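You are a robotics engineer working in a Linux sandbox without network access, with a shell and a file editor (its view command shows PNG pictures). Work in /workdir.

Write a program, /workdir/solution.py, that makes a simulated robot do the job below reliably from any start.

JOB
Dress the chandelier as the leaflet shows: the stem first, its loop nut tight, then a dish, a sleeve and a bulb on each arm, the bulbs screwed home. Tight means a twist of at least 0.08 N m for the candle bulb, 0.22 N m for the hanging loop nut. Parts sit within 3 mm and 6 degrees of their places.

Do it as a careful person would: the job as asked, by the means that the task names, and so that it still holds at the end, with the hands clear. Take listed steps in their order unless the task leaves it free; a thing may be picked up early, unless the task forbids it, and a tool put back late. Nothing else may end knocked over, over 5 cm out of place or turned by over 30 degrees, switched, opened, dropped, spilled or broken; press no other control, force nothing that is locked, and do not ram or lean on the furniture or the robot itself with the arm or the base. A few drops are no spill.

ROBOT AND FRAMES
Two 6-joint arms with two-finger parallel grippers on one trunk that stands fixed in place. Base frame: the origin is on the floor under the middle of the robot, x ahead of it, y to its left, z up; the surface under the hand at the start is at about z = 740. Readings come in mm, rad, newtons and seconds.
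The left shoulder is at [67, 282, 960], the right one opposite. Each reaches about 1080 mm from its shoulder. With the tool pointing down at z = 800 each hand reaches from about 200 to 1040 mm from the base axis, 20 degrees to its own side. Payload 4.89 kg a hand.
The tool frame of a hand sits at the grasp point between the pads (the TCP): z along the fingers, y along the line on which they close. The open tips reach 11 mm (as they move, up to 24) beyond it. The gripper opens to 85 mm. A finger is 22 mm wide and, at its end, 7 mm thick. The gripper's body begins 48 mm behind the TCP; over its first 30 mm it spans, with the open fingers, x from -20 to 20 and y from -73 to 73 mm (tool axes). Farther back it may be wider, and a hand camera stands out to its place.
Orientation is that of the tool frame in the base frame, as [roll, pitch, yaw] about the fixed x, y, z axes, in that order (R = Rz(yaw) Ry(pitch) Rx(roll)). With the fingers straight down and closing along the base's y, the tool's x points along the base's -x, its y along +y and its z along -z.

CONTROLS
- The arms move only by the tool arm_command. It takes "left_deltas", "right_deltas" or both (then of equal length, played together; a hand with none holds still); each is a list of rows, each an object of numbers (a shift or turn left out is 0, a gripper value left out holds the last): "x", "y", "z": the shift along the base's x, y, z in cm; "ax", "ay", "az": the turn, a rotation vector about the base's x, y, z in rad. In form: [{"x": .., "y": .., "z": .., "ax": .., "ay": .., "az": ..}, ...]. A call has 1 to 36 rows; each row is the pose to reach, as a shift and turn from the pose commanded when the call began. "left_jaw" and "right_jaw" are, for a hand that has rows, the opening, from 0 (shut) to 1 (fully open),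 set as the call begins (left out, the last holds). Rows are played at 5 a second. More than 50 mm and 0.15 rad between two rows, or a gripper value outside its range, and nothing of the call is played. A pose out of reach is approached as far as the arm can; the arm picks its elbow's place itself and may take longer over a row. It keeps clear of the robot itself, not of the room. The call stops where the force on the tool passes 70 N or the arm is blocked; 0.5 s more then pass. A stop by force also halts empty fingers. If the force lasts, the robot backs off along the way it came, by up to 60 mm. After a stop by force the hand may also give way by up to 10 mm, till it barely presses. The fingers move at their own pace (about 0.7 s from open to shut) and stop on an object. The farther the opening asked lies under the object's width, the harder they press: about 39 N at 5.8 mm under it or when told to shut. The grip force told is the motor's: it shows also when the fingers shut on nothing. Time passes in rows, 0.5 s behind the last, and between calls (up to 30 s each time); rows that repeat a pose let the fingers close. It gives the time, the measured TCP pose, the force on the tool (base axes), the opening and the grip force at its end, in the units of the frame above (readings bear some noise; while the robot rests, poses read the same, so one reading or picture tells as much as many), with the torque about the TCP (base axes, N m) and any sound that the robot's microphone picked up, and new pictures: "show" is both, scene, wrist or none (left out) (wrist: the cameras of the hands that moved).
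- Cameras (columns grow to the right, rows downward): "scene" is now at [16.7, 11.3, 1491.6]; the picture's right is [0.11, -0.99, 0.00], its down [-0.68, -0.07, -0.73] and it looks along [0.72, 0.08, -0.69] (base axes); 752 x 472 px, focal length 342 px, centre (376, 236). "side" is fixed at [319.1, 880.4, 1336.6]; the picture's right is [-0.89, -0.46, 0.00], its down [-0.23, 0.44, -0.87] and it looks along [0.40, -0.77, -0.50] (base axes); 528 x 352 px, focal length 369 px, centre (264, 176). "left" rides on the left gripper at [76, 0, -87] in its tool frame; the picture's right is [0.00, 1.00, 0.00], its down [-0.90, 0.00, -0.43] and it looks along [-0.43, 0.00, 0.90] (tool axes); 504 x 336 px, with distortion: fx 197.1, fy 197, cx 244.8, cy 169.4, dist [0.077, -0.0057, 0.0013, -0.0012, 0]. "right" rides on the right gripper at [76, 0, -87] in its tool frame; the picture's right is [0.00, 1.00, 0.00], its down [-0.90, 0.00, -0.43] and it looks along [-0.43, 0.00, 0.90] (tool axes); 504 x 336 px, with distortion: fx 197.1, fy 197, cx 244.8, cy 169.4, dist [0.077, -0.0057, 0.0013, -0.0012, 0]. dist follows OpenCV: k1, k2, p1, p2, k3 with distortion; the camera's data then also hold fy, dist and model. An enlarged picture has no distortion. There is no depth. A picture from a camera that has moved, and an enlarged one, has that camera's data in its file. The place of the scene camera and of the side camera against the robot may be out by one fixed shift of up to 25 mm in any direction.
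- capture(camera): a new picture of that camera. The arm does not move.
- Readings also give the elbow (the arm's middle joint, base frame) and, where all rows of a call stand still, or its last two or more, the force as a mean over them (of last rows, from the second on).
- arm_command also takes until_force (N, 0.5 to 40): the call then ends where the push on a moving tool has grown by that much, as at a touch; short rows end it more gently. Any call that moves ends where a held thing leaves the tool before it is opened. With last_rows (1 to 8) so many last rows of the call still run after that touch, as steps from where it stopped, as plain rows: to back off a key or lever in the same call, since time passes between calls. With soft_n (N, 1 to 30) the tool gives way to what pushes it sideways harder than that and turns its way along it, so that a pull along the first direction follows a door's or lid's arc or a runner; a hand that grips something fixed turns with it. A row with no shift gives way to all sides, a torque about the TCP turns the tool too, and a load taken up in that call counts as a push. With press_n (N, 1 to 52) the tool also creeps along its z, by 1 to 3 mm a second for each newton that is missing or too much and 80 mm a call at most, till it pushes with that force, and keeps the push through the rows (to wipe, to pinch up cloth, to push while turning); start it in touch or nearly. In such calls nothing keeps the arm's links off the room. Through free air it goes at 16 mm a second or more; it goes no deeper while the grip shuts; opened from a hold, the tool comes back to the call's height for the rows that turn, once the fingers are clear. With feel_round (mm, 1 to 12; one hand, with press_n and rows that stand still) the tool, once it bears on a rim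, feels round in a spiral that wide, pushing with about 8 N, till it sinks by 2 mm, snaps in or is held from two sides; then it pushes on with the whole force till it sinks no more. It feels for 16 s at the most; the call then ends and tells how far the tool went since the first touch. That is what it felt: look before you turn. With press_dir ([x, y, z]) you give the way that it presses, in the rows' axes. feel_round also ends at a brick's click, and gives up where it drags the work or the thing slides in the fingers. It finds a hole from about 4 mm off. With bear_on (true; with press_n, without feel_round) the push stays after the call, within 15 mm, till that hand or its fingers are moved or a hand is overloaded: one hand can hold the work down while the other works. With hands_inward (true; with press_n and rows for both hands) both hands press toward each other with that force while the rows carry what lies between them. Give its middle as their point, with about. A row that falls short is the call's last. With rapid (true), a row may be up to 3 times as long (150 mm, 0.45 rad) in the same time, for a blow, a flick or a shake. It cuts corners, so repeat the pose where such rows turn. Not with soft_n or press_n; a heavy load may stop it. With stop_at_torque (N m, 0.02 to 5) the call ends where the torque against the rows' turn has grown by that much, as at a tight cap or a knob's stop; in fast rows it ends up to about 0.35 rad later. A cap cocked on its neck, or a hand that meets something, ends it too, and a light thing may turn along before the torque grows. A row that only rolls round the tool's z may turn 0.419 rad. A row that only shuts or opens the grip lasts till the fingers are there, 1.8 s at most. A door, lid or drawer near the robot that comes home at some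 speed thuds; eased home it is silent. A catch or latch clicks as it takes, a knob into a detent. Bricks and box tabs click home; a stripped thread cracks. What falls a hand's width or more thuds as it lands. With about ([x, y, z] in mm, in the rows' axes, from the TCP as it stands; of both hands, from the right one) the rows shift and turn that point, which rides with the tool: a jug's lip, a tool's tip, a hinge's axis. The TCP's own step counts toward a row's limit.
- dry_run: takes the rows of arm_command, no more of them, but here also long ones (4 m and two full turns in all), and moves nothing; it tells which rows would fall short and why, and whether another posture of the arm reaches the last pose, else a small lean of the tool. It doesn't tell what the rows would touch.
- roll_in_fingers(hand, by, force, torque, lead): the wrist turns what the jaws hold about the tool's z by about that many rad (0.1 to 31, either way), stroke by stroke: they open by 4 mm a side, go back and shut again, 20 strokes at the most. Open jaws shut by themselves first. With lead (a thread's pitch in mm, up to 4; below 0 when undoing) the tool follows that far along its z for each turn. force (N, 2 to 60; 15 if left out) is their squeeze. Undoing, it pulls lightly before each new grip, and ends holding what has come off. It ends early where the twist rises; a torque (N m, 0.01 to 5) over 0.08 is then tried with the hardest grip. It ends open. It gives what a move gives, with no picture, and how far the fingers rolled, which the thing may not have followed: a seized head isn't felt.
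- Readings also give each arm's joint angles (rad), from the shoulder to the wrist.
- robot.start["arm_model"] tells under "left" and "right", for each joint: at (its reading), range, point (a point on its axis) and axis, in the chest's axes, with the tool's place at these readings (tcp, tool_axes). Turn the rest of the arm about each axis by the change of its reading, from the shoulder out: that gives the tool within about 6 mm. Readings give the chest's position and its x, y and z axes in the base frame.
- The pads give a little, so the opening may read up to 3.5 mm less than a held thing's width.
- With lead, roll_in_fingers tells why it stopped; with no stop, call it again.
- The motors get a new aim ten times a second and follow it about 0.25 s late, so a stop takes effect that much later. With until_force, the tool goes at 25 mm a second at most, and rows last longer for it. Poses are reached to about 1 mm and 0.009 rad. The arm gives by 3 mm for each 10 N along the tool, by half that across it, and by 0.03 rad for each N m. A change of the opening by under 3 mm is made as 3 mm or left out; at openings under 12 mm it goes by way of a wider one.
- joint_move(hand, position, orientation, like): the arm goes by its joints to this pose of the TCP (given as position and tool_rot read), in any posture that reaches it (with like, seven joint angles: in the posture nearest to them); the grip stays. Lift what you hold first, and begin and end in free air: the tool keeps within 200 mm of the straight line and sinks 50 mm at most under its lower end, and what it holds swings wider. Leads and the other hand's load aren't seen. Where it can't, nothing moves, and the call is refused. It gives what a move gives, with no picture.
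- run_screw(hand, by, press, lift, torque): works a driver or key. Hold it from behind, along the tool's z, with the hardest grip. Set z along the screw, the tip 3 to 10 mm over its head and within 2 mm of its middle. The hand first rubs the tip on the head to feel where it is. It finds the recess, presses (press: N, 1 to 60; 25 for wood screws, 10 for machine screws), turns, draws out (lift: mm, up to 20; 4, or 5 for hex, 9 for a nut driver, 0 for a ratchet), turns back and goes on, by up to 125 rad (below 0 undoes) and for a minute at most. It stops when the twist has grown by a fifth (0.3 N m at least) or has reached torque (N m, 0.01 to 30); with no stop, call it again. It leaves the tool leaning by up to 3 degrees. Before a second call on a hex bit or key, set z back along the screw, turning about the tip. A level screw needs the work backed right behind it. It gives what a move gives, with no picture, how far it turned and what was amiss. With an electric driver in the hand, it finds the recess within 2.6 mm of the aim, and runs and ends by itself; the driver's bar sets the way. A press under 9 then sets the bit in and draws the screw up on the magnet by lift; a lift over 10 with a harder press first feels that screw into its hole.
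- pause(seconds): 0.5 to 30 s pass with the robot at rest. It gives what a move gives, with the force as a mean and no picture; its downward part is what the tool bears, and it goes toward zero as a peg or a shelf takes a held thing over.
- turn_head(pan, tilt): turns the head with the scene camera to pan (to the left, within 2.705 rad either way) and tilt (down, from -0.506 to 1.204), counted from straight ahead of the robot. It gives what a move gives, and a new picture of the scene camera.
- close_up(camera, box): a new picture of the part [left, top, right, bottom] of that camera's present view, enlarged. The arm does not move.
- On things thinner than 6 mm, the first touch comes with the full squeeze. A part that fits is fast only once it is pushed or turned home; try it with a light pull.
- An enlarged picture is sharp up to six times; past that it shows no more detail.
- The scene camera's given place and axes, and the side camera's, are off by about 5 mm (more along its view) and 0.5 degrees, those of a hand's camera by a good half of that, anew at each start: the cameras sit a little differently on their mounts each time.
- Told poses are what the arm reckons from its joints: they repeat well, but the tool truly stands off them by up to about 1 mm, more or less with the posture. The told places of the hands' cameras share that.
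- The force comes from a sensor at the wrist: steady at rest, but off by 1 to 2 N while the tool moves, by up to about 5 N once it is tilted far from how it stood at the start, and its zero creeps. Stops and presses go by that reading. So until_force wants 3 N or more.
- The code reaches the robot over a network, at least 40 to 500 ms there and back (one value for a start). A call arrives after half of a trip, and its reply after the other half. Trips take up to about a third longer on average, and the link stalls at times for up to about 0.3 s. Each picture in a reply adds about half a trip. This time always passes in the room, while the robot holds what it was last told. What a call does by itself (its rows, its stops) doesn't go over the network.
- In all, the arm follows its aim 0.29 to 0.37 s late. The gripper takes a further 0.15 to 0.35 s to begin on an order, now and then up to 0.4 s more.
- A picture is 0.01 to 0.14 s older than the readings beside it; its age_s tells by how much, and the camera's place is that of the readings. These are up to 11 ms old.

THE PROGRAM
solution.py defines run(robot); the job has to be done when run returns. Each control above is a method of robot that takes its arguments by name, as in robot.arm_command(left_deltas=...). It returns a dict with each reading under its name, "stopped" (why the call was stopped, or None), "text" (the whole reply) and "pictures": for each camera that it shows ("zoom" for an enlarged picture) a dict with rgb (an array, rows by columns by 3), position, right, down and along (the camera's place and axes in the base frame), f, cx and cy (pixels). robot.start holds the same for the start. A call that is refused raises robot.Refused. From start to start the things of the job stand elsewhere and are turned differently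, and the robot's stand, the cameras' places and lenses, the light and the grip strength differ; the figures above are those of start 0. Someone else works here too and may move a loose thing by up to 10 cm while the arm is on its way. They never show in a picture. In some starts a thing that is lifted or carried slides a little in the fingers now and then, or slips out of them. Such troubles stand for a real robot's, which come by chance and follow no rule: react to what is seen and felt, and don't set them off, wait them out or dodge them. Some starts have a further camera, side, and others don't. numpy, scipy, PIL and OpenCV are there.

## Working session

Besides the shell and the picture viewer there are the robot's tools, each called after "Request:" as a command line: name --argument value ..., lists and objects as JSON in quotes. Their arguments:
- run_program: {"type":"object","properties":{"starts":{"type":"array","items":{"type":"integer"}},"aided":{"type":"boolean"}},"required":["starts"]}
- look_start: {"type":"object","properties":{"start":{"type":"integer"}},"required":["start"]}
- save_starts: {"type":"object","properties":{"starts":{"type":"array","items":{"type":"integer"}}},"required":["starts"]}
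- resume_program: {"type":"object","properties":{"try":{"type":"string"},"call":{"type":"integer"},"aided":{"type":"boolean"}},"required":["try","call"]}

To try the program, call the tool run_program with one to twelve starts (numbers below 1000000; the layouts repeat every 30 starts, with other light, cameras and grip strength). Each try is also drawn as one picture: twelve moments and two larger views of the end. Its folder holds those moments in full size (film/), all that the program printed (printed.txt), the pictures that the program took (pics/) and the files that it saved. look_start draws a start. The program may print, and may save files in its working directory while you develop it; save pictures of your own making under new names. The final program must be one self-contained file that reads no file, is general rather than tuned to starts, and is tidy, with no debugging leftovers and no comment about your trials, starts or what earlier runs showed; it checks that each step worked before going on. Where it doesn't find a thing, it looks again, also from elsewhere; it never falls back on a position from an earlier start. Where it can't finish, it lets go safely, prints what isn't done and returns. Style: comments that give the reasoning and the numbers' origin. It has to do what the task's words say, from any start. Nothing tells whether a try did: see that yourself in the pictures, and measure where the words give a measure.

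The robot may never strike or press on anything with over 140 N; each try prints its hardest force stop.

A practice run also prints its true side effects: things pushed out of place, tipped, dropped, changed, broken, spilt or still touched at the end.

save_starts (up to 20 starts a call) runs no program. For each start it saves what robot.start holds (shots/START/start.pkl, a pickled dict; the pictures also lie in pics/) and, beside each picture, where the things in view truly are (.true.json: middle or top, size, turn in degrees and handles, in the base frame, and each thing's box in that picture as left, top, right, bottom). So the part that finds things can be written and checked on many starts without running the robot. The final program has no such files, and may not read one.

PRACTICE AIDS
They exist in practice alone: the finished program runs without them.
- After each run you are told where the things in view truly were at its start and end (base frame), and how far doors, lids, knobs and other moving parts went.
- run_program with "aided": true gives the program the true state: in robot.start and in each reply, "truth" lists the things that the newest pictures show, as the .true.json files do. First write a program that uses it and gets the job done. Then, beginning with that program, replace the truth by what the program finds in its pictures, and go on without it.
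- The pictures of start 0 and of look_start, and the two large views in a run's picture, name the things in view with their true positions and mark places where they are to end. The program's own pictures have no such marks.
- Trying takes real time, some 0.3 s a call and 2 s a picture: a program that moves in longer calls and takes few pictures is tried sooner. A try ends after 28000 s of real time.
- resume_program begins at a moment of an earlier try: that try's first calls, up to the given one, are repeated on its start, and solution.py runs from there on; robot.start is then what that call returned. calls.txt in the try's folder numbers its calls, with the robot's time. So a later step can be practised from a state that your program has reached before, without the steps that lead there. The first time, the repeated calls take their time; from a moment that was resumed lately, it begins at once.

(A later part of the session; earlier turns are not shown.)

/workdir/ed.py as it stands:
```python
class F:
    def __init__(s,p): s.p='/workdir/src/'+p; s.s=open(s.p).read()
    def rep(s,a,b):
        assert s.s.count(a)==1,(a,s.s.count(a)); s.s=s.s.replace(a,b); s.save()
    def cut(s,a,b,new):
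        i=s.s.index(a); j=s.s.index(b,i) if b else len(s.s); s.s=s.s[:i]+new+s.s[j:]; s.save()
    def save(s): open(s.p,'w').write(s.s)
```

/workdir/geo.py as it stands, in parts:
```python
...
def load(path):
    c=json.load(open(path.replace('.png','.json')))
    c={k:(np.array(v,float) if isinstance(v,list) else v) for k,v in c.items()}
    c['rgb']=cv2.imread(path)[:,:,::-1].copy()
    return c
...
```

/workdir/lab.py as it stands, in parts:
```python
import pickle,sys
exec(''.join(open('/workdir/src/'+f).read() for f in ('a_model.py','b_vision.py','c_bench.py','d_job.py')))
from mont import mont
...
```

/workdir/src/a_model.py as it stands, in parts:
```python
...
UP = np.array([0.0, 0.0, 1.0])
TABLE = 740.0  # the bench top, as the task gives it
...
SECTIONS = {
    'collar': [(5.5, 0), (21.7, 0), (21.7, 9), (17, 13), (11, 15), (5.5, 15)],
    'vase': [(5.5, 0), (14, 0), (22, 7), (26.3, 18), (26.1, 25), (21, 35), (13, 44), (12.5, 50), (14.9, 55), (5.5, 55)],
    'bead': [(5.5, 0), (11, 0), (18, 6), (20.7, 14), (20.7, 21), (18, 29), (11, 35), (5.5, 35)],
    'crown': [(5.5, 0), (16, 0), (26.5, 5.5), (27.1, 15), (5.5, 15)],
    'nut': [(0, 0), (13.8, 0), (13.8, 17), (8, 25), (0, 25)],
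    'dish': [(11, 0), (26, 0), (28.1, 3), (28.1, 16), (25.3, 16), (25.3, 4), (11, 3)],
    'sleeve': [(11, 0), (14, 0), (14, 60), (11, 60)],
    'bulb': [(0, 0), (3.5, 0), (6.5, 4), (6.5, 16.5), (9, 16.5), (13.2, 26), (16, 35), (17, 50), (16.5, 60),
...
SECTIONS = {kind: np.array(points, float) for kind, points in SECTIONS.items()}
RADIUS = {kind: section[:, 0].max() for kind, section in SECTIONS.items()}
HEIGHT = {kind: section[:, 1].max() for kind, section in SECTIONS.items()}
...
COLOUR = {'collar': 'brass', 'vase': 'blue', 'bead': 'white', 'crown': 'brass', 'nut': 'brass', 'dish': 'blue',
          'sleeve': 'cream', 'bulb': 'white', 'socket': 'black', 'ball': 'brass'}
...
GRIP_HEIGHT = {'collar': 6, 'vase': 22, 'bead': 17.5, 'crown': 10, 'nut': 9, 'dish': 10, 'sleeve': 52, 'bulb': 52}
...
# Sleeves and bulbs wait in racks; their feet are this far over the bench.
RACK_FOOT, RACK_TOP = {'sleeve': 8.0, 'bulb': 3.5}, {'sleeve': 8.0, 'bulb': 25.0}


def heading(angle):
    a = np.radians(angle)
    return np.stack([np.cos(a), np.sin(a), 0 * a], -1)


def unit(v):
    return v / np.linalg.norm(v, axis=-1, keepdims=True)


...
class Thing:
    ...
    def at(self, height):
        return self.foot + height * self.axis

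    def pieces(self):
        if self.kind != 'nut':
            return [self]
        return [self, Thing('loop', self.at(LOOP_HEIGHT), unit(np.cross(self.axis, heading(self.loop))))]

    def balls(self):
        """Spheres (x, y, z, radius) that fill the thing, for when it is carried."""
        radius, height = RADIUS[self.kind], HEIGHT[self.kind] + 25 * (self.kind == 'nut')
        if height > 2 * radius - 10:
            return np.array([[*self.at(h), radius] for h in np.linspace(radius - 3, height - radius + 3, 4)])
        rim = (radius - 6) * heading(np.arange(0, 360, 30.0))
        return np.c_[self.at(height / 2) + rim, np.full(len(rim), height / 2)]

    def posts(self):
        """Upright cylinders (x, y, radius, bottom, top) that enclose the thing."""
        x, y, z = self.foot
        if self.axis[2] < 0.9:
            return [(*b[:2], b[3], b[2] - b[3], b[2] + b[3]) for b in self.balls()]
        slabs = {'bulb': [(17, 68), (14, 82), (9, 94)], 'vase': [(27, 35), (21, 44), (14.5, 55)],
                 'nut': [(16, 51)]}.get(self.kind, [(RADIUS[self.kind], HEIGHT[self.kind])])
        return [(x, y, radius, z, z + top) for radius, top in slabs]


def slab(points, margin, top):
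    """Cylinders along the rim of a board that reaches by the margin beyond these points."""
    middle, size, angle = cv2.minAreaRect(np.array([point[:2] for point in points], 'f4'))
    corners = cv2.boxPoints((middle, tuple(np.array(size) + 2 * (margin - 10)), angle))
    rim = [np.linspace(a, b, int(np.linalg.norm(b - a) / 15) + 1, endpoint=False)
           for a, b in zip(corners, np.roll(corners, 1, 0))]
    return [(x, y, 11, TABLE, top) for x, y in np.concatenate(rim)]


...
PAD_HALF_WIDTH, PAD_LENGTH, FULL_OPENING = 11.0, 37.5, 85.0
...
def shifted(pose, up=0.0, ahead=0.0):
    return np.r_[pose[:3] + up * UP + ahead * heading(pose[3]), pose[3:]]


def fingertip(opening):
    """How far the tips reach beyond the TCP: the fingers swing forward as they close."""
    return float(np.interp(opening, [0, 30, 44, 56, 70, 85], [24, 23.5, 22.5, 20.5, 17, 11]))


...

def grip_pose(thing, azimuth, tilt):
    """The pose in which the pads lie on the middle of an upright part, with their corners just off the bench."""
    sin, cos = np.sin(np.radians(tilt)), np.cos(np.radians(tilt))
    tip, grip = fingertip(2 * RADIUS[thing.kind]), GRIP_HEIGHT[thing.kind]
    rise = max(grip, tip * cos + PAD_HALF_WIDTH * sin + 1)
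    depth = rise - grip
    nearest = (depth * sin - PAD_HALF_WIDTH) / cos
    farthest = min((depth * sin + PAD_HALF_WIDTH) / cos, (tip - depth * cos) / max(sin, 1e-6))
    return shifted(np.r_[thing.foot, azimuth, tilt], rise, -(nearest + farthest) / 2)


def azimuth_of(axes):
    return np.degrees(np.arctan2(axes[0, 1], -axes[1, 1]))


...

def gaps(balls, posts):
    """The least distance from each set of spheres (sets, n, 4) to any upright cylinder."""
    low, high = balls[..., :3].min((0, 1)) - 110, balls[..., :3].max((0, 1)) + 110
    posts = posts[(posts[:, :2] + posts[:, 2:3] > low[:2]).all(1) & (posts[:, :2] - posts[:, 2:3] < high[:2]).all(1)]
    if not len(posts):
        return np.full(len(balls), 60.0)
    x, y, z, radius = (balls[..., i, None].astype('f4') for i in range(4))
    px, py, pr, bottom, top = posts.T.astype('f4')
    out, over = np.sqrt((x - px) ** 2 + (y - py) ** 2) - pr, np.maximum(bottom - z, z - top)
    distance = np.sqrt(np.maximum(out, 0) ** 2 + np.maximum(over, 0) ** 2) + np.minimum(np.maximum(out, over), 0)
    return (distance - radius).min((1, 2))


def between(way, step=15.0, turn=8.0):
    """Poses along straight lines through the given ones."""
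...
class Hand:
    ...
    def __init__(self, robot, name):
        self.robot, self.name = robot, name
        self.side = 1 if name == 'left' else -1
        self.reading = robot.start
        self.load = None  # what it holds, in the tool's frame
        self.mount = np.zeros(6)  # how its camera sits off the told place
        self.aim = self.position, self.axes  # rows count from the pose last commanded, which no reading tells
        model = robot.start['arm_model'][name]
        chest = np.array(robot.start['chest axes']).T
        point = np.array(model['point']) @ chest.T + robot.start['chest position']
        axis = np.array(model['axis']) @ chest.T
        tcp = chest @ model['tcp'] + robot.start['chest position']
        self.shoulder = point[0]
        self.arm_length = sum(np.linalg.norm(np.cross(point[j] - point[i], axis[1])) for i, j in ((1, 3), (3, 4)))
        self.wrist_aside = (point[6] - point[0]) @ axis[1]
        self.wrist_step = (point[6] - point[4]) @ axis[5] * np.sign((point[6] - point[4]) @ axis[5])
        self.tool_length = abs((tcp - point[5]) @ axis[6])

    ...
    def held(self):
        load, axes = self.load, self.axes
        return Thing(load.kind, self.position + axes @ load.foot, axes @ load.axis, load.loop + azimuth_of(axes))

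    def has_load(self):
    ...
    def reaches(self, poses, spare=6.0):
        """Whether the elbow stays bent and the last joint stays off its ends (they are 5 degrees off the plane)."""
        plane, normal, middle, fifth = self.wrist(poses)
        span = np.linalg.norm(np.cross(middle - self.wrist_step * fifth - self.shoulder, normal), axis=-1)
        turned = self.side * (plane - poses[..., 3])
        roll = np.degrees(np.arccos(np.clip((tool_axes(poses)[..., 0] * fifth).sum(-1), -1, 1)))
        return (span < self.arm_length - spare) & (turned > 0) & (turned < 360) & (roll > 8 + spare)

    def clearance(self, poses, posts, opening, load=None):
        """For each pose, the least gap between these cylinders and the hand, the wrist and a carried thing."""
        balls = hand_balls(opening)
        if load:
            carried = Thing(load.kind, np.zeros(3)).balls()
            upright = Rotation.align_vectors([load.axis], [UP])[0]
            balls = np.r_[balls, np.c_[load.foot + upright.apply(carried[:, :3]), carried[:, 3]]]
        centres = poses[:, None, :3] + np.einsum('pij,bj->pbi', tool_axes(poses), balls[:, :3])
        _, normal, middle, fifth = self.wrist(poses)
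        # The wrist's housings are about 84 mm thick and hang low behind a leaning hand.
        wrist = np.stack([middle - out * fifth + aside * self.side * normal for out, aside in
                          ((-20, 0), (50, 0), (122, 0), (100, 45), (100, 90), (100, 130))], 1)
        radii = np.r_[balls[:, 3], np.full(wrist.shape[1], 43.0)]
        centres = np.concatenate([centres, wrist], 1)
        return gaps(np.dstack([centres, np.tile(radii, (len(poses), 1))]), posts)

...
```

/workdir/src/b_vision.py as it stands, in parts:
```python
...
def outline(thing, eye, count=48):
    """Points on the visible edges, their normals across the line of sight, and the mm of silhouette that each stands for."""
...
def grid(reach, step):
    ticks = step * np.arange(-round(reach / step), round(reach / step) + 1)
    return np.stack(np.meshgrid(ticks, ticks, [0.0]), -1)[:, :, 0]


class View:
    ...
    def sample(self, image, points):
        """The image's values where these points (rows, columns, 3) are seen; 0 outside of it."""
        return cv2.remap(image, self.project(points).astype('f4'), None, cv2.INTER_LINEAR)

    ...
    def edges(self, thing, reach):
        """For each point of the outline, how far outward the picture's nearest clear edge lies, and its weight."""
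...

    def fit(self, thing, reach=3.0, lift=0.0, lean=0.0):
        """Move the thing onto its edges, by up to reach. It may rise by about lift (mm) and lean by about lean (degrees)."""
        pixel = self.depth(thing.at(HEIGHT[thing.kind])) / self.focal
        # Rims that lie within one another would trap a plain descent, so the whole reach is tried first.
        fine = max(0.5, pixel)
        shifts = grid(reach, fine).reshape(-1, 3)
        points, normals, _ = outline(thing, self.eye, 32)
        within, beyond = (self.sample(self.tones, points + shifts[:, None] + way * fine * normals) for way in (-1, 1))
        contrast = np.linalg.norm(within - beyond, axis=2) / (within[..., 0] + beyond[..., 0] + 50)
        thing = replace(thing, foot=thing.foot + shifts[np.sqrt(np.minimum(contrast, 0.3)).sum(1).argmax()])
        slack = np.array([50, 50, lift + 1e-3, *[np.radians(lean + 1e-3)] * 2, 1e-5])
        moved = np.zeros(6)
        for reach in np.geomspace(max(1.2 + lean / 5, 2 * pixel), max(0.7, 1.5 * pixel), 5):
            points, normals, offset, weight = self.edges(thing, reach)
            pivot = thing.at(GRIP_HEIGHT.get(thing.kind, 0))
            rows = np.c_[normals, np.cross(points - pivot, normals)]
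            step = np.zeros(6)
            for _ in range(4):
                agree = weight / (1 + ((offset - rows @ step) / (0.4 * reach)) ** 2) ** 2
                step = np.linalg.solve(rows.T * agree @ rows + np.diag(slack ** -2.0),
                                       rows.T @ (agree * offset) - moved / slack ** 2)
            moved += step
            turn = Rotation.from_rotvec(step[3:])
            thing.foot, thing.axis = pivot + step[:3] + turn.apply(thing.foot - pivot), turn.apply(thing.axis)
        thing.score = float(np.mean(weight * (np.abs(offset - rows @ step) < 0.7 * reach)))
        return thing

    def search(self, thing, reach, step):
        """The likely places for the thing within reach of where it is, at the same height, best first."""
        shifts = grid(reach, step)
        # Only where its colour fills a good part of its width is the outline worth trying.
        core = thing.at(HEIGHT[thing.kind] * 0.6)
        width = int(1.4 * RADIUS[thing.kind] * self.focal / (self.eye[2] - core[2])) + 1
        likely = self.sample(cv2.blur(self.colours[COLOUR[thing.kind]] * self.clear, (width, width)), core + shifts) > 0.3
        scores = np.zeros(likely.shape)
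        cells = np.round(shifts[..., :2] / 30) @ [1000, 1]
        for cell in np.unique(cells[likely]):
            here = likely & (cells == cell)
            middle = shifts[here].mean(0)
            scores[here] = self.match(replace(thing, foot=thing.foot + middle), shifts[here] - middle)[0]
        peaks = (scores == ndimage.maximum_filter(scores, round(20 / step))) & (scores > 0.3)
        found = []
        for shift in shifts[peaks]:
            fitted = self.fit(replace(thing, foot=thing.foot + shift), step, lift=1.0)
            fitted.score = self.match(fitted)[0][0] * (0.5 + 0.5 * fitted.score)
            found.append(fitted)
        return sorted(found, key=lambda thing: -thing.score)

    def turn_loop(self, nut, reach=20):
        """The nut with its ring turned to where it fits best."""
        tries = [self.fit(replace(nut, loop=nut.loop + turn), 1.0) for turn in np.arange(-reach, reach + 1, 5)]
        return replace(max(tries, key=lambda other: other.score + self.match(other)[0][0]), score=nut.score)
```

View /workdir/v/a.png

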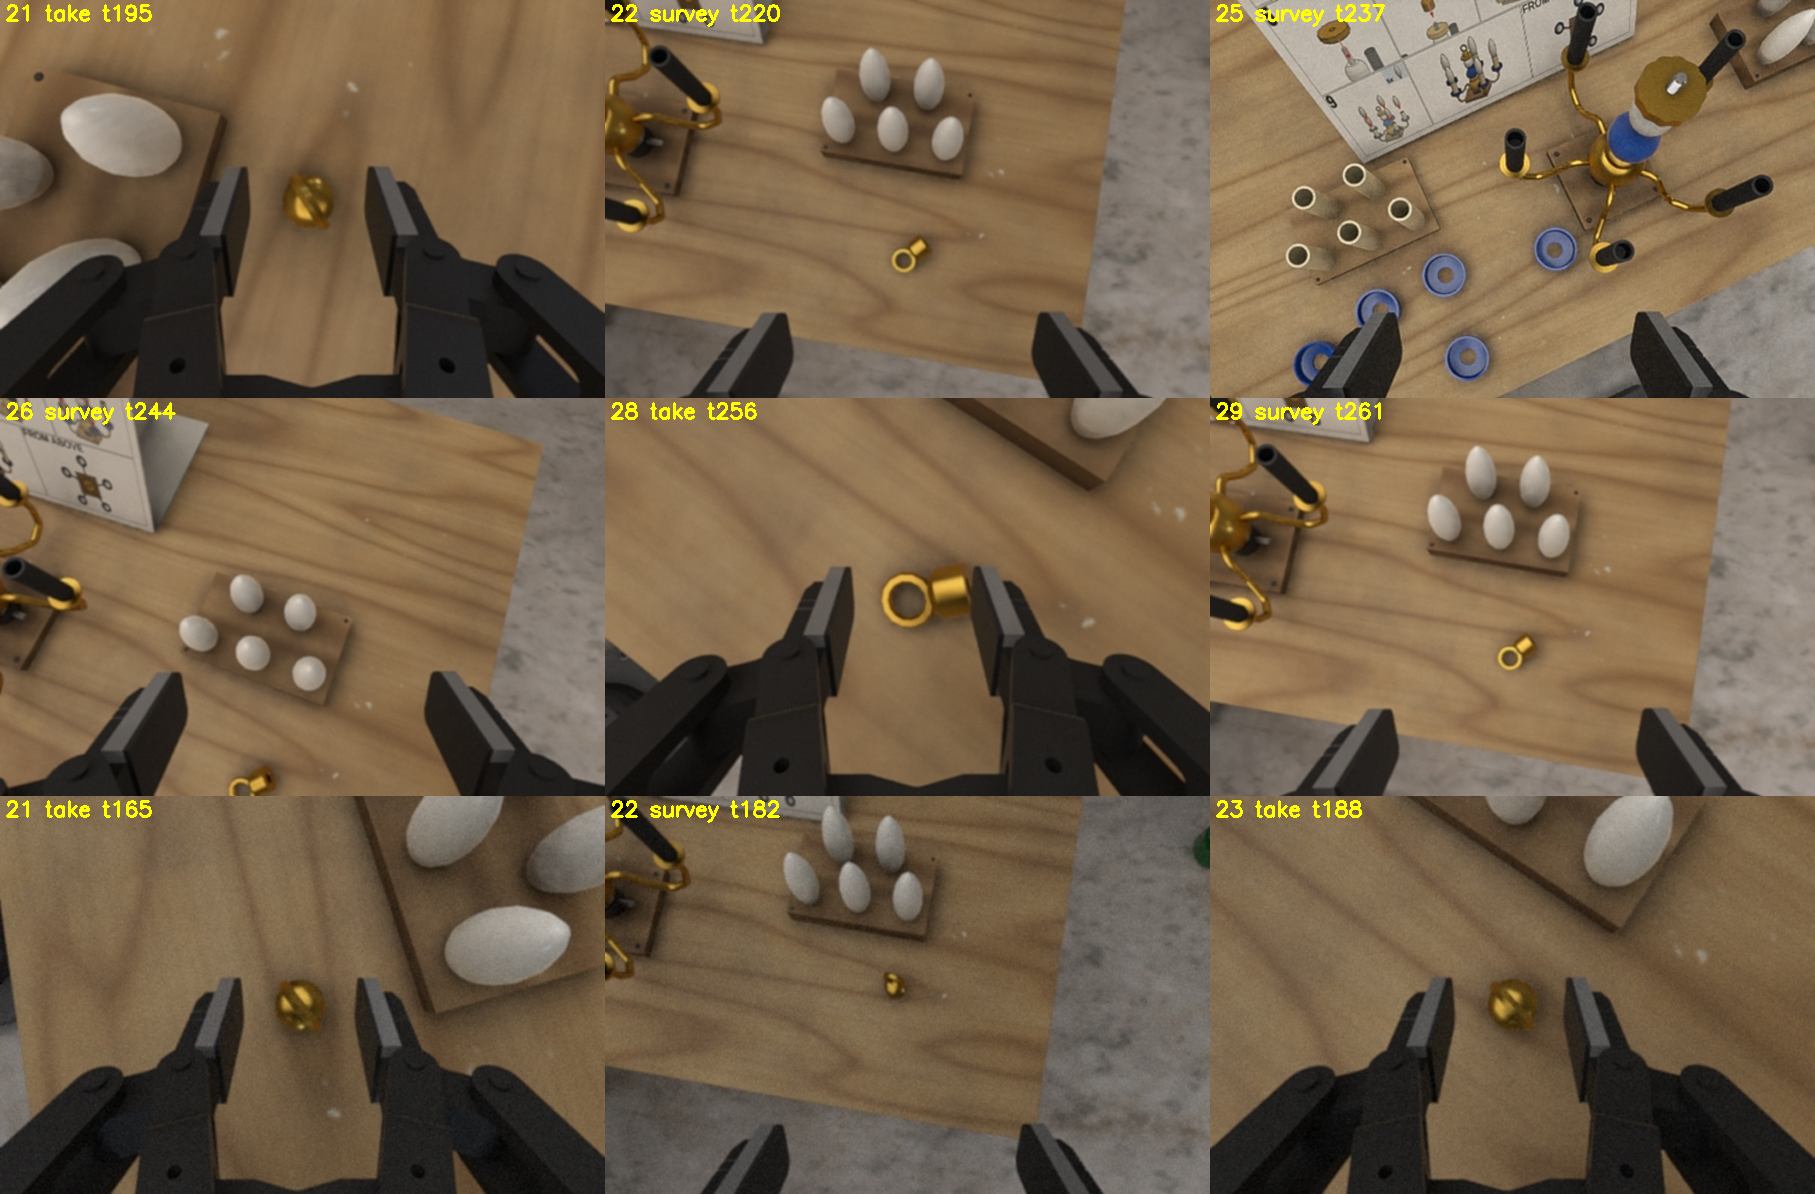

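```bash
cd /workdir; cp -r src src_v1; cat > e1.py <<'E'
from ed import F
a=F('a_model.py')
a.rep("""    'sleeve': [(11, 0), (14, 0), (14, 60), (11, 60)],""","""    'sleeve': [(0, 0), (14, 0), (14, 60), (11, 60), (11, 2), (0, 2)],  # dark inside, so as good as closed""")
a.rep("""RACK_FOOT, RACK_TOP = {'sleeve': 8.0, 'bulb': 3.5}, {'sleeve': 8.0, 'bulb': 25.0}
""","""RACK_FOOT, RACK_TOP = {'sleeve': 8.0, 'bulb': 3.5}, {'sleeve': 8.0, 'bulb': 25.0}
# Parts that can topple, and the slopes at which their shapes let them lie; two of them have like ends.
SLOPES = {'vase': (0, -20), 'bead': (0,), 'nut': (0, -18), 'sleeve': (0,), 'bulb': (0, 12)}
LIKE_ENDS = ('bead', 'sleeve')
""")
a.rep("""        return self.foot + height * self.axis

""",'''        return self.foot + height * self.axis

    @property
    def middle(self):
        return self.at(HEIGHT[self.kind] / 2)

    @property
    def upright(self):
        return self.axis[2] > 0.9

    @property
    def lowest(self):
        return min(piece.foot[2] + (SECTIONS[piece.kind] @ [-np.hypot(*piece.axis[:2]), piece.axis[2]]).min()
                   for piece in self.pieces())

    def turned(self, turn, pivot):
        return replace(self, foot=pivot + turn.apply(self.foot - pivot), axis=turn.apply(self.axis),
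                       loop=self.loop + turn.as_rotvec(degrees=True)[2])

''')
a.rep("        if self.axis[2] < 0.9:\n","        if not self.upright:\n")
a.rep("""def slab(points""",'''def resting(kind, place, fallen):
    """The ways in which a part may stand at a place and, once one has fallen, those in which it may lie there."""
    things = [Thing(kind, np.r_[place[:2], TABLE + RACK_FOOT.get(kind, 0)], loop=loop)
              for loop in np.arange(0, 180 if kind == 'nut' else 1, 30.0)]
    if fallen and kind in SLOPES:
        if kind == 'sleeve':
            things.append(Thing(kind, np.r_[place[:2], TABLE]))
        angles = np.arange(0, 180 if kind in LIKE_ENDS else 360, 20.0)
        for floor, slope, angle in itertools.product({0, RACK_TOP.get(kind, 0)}, SLOPES[kind], angles):
            axis = unit(heading(angle) + np.tan(np.radians(slope)) * UP)
            thing = Thing(kind, np.r_[place[:2], 0] - HEIGHT[kind] / 2 * axis, axis, angle + 90)
            things.append(replace(thing, foot=thing.foot + (TABLE + floor - thing.lowest) * UP))
    return things


def slab(points''')
a.cut("def grip_pose(","def azimuth_of(",'''def grip_pose(thing, azimuth, tilt):
    """The pose in which the middle of the pads lies on the part, with their corners just off what it rests on."""
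    sin, cos = abs(np.sin(np.radians(tilt))), np.cos(np.radians(tilt))
    tip, point = fingertip(2 * RADIUS[thing.kind]), thing.at(GRIP_HEIGHT[thing.kind])
    depth = max(0, thing.lowest + tip * cos + PAD_HALF_WIDTH * sin + 1 - point[2])
    nearest = (depth * sin - PAD_HALF_WIDTH) / cos
    farthest = min((depth * sin + PAD_HALF_WIDTH) / cos, (tip - depth * cos) / max(sin, 1e-6))
    return shifted(np.r_[point, azimuth, tilt], depth, -np.sign(tilt) * (nearest + farthest) / 2)


''')
a.rep("""def gaps(balls""",'''def carried(load, position, axes):
    return Thing(load.kind, position + axes @ load.foot, axes @ load.axis, load.loop + azimuth_of(axes))


def gaps(balls''')
a.rep("""        load, axes = self.load, self.axes
        return Thing(load.kind, self.position + axes @ load.foot, axes @ load.axis, load.loop + azimuth_of(axes))
""","""        return carried(self.load, self.position, self.axes)
""")
a.rep("""            carried = Thing(load.kind, np.zeros(3)).balls()
            upright = Rotation.align_vectors([load.axis], [UP])[0]
            balls = np.r_[balls, np.c_[load.foot + upright.apply(carried[:, :3]), carried[:, 3]]]
""","""            filling = Thing(load.kind, np.zeros(3)).balls()
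            upright = Rotation.align_vectors([load.axis], [UP])[0]
            balls = np.r_[balls, np.c_[load.foot + upright.apply(filling[:, :3]), filling[:, 3]]]
""")
a.rep("(roll > 8 + spare)","(roll > 8 + min(spare, 6))")
a.rep("""        model = robot.start['arm_model'][name]
""","""        self.azimuths = -self.side * np.arange(-30, 356, 5.0)  # from ahead, by way of inward, once round
        model = robot.start['arm_model'][name]
""")

b=F('b_vision.py')
b.cut("    def fit(self","    def search(",'''    def fit(self, thing, reach=3.0, lift=0.0, lean=0.0, between=None):
        """Move the thing onto its edges, by up to reach, though hardly along the line of jaws that it is between.

        It may also rise by about lift (mm), lean by about lean (degrees) and turn about the upright.
        """
        pixel = self.depth(thing.at(HEIGHT[thing.kind])) / self.focal
        # Rims that lie within one another would trap a plain descent, so the whole reach is tried first.
        fine = max(0.5, pixel)
        shifts = grid(reach, fine).reshape(-1, 3)
        if between is not None:
            shifts = shifts[np.abs(shifts @ between) < 2]
        points, normals, _ = outline(thing, self.eye, 32)
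        within, beyond = (self.sample(self.tones, points + shifts[:, None] + way * fine * normals) for way in (-1, 1))
        contrast = np.linalg.norm(within - beyond, axis=2) / (within[..., 0] + beyond[..., 0] + 50)
        thing = replace(thing, foot=thing.foot + shifts[np.sqrt(np.minimum(contrast, 0.3)).sum(1).argmax()])
        slack = np.array([50, 50, lift + 1e-3, *np.radians([lean + 1e-3, lean + 1e-3, 8])])
        moved = np.zeros(6)
        first = max(1.2 + lean / 5, 2 * pixel) if thing.upright else max(4.0, 3 * pixel)
        for reach in np.geomspace(first, max(0.7, 1.5 * pixel), 5):
            points, normals, offset, weight = self.edges(thing, reach)
            pivot = thing.at(GRIP_HEIGHT.get(thing.kind, 0))
            rows = np.c_[normals, np.cross(points - pivot, normals)]
            step = np.zeros(6)
            for _ in range(4):
                agree = weight / (1 + ((offset - rows @ step) / (0.4 * reach)) ** 2) ** 2
                step = np.linalg.solve(rows.T * agree @ rows + np.diag(slack ** -2.0),
                                       rows.T @ (agree * offset) - moved / slack ** 2)
            moved += step
            thing = thing.turned(Rotation.from_rotvec(step[3:]), pivot)
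            thing.foot += step[:3]
        thing.score = float(np.mean(weight * (np.abs(offset - rows @ step) < 0.7 * reach)))
        return thing

''')
b.rep("""        likely = self.sample(cv2.blur(self.colours[COLOUR[thing.kind]] * self.clear, (width, width)), core + shifts) > 0.3
""","""        filled = self.sample(cv2.blur(self.colours[COLOUR[thing.kind]] * self.clear, (width, width)), core + shifts)
        likely = filled > (0.15 if thing.kind == 'sleeve' else 0.3)  # from above a sleeve is only a thin ring
""")
b.cut("    def turn_loop",None,"")
b.s=b.s.rstrip()+"\n"; b.save()
E
python3 e1.py; cat t6.py
```

```text
from lab import *
import time
ims=[]; acc={}
for run in sys.argv[1:]:
    V=views(run)
    class R: start=pickle.load(open(f'/workdir/shots/1/start.pkl','rb'))
    b=Bench(R); b.frame=Frame(np.array([839,33,740.]),0)
    b.calibrate([(int(d['hand']=='right'),mkview(d)) for d in V[3:9]])
    for n,d in enumerate(V):
        d['mount']=b.hands[d['hand']=='right'].mount; v=mkview(d); t0=time.time()
        found=b.note(v,v.eye,500 if n<15 else 200)
        tr=[(t['name'].split()[-1],np.array(t['centre'])) for t in d['truth']]
        out=[]
        for t in b.loose:
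            if not any(t is f for f in found): continue
            e=min([(t.foot-c)[:2] for k,c in tr if k==t.kind],key=np.linalg.norm,default=np.array([99,99]))
            out.append('%s %.2f'%(t.kind[:3],t.score)+('' if np.linalg.norm(e)<1.5 or t.kind=='nut' or t.kind=='bulb' and np.linalg.norm(e)>50 else str(e.round())) +('L%d'%t.loop if t.kind=='nut' else ''))
            if n>=15 or n<3:
                P,N,o,w=v.edges(t,2.5); r=np.linalg.norm((P-t.foot)[:,:2],axis=1); z=P[:,2]-t.foot[2]; S=SECTIONS[t.kind]
                for rr,zz,oo,ww in zip(r,z,o,w):
                    k=np.argmin(np.hypot(*(S-[rr,zz]).T))
                    if ww>.7 and np.hypot(*(S[k]-[rr,zz]))<.1: acc.setdefault((t.kind,k,tuple(S[k].tolist())),[]).append(oo)
            if n>=15 and np.linalg.norm((t.foot-d['pose'][:3])[:2])<(20 if t.kind!='nut' else 150) :
                u,w=v.project(t.at(HEIGHT[t.kind]/2)); im=draw(v,[t],4,label=False); ims.append(cv2.getRectSubPix(im,(400,400),(4*u,4*w)))
        print(n,d['hand'][0],'%.1fs'%(time.time()-t0),len(b.loose),', '.join(out))
for k in sorted(acc):
    if len(acc[k])>25: print(k[0],k[2],len(acc[k]),np.percentile(acc[k],[25,50,75]))
cv2.imwrite('v/a.png',mont(ims[:24],6,(330,330)))
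```

```bash
cd /workdir; diff <(cat src_v1/a_model.py src_v1/b_vision.py src_v1/c_bench.py src_v1/d_job.py) <(cat src/a_model.py src/b_vision.py src/c_bench.py src/d_job.py) | grep -c '^[<>]'; grep -n "def resting\|def carried\|between=None\|turn_loop\|self.azimuths" src/*.py | cut -c1-140
```

```text
90
src/a_model.py:112:def resting(kind, place, fallen):
src/a_model.py:234:def carried(load, position, axes):
src/a_model.py:274:        self.azimuths = -self.side * np.arange(-30, 356, 5.0)  # from ahead, by way of inward, once round
src/b_vision.py:162:    def fit(self, thing, reach=3.0, lift=0.0, lean=0.0, between=None):
src/c_bench.py:116:        found = [view.turn_loop(thing) if thing.kind == 'nut' else thing for thing in found if thing.score > 0.4]
```

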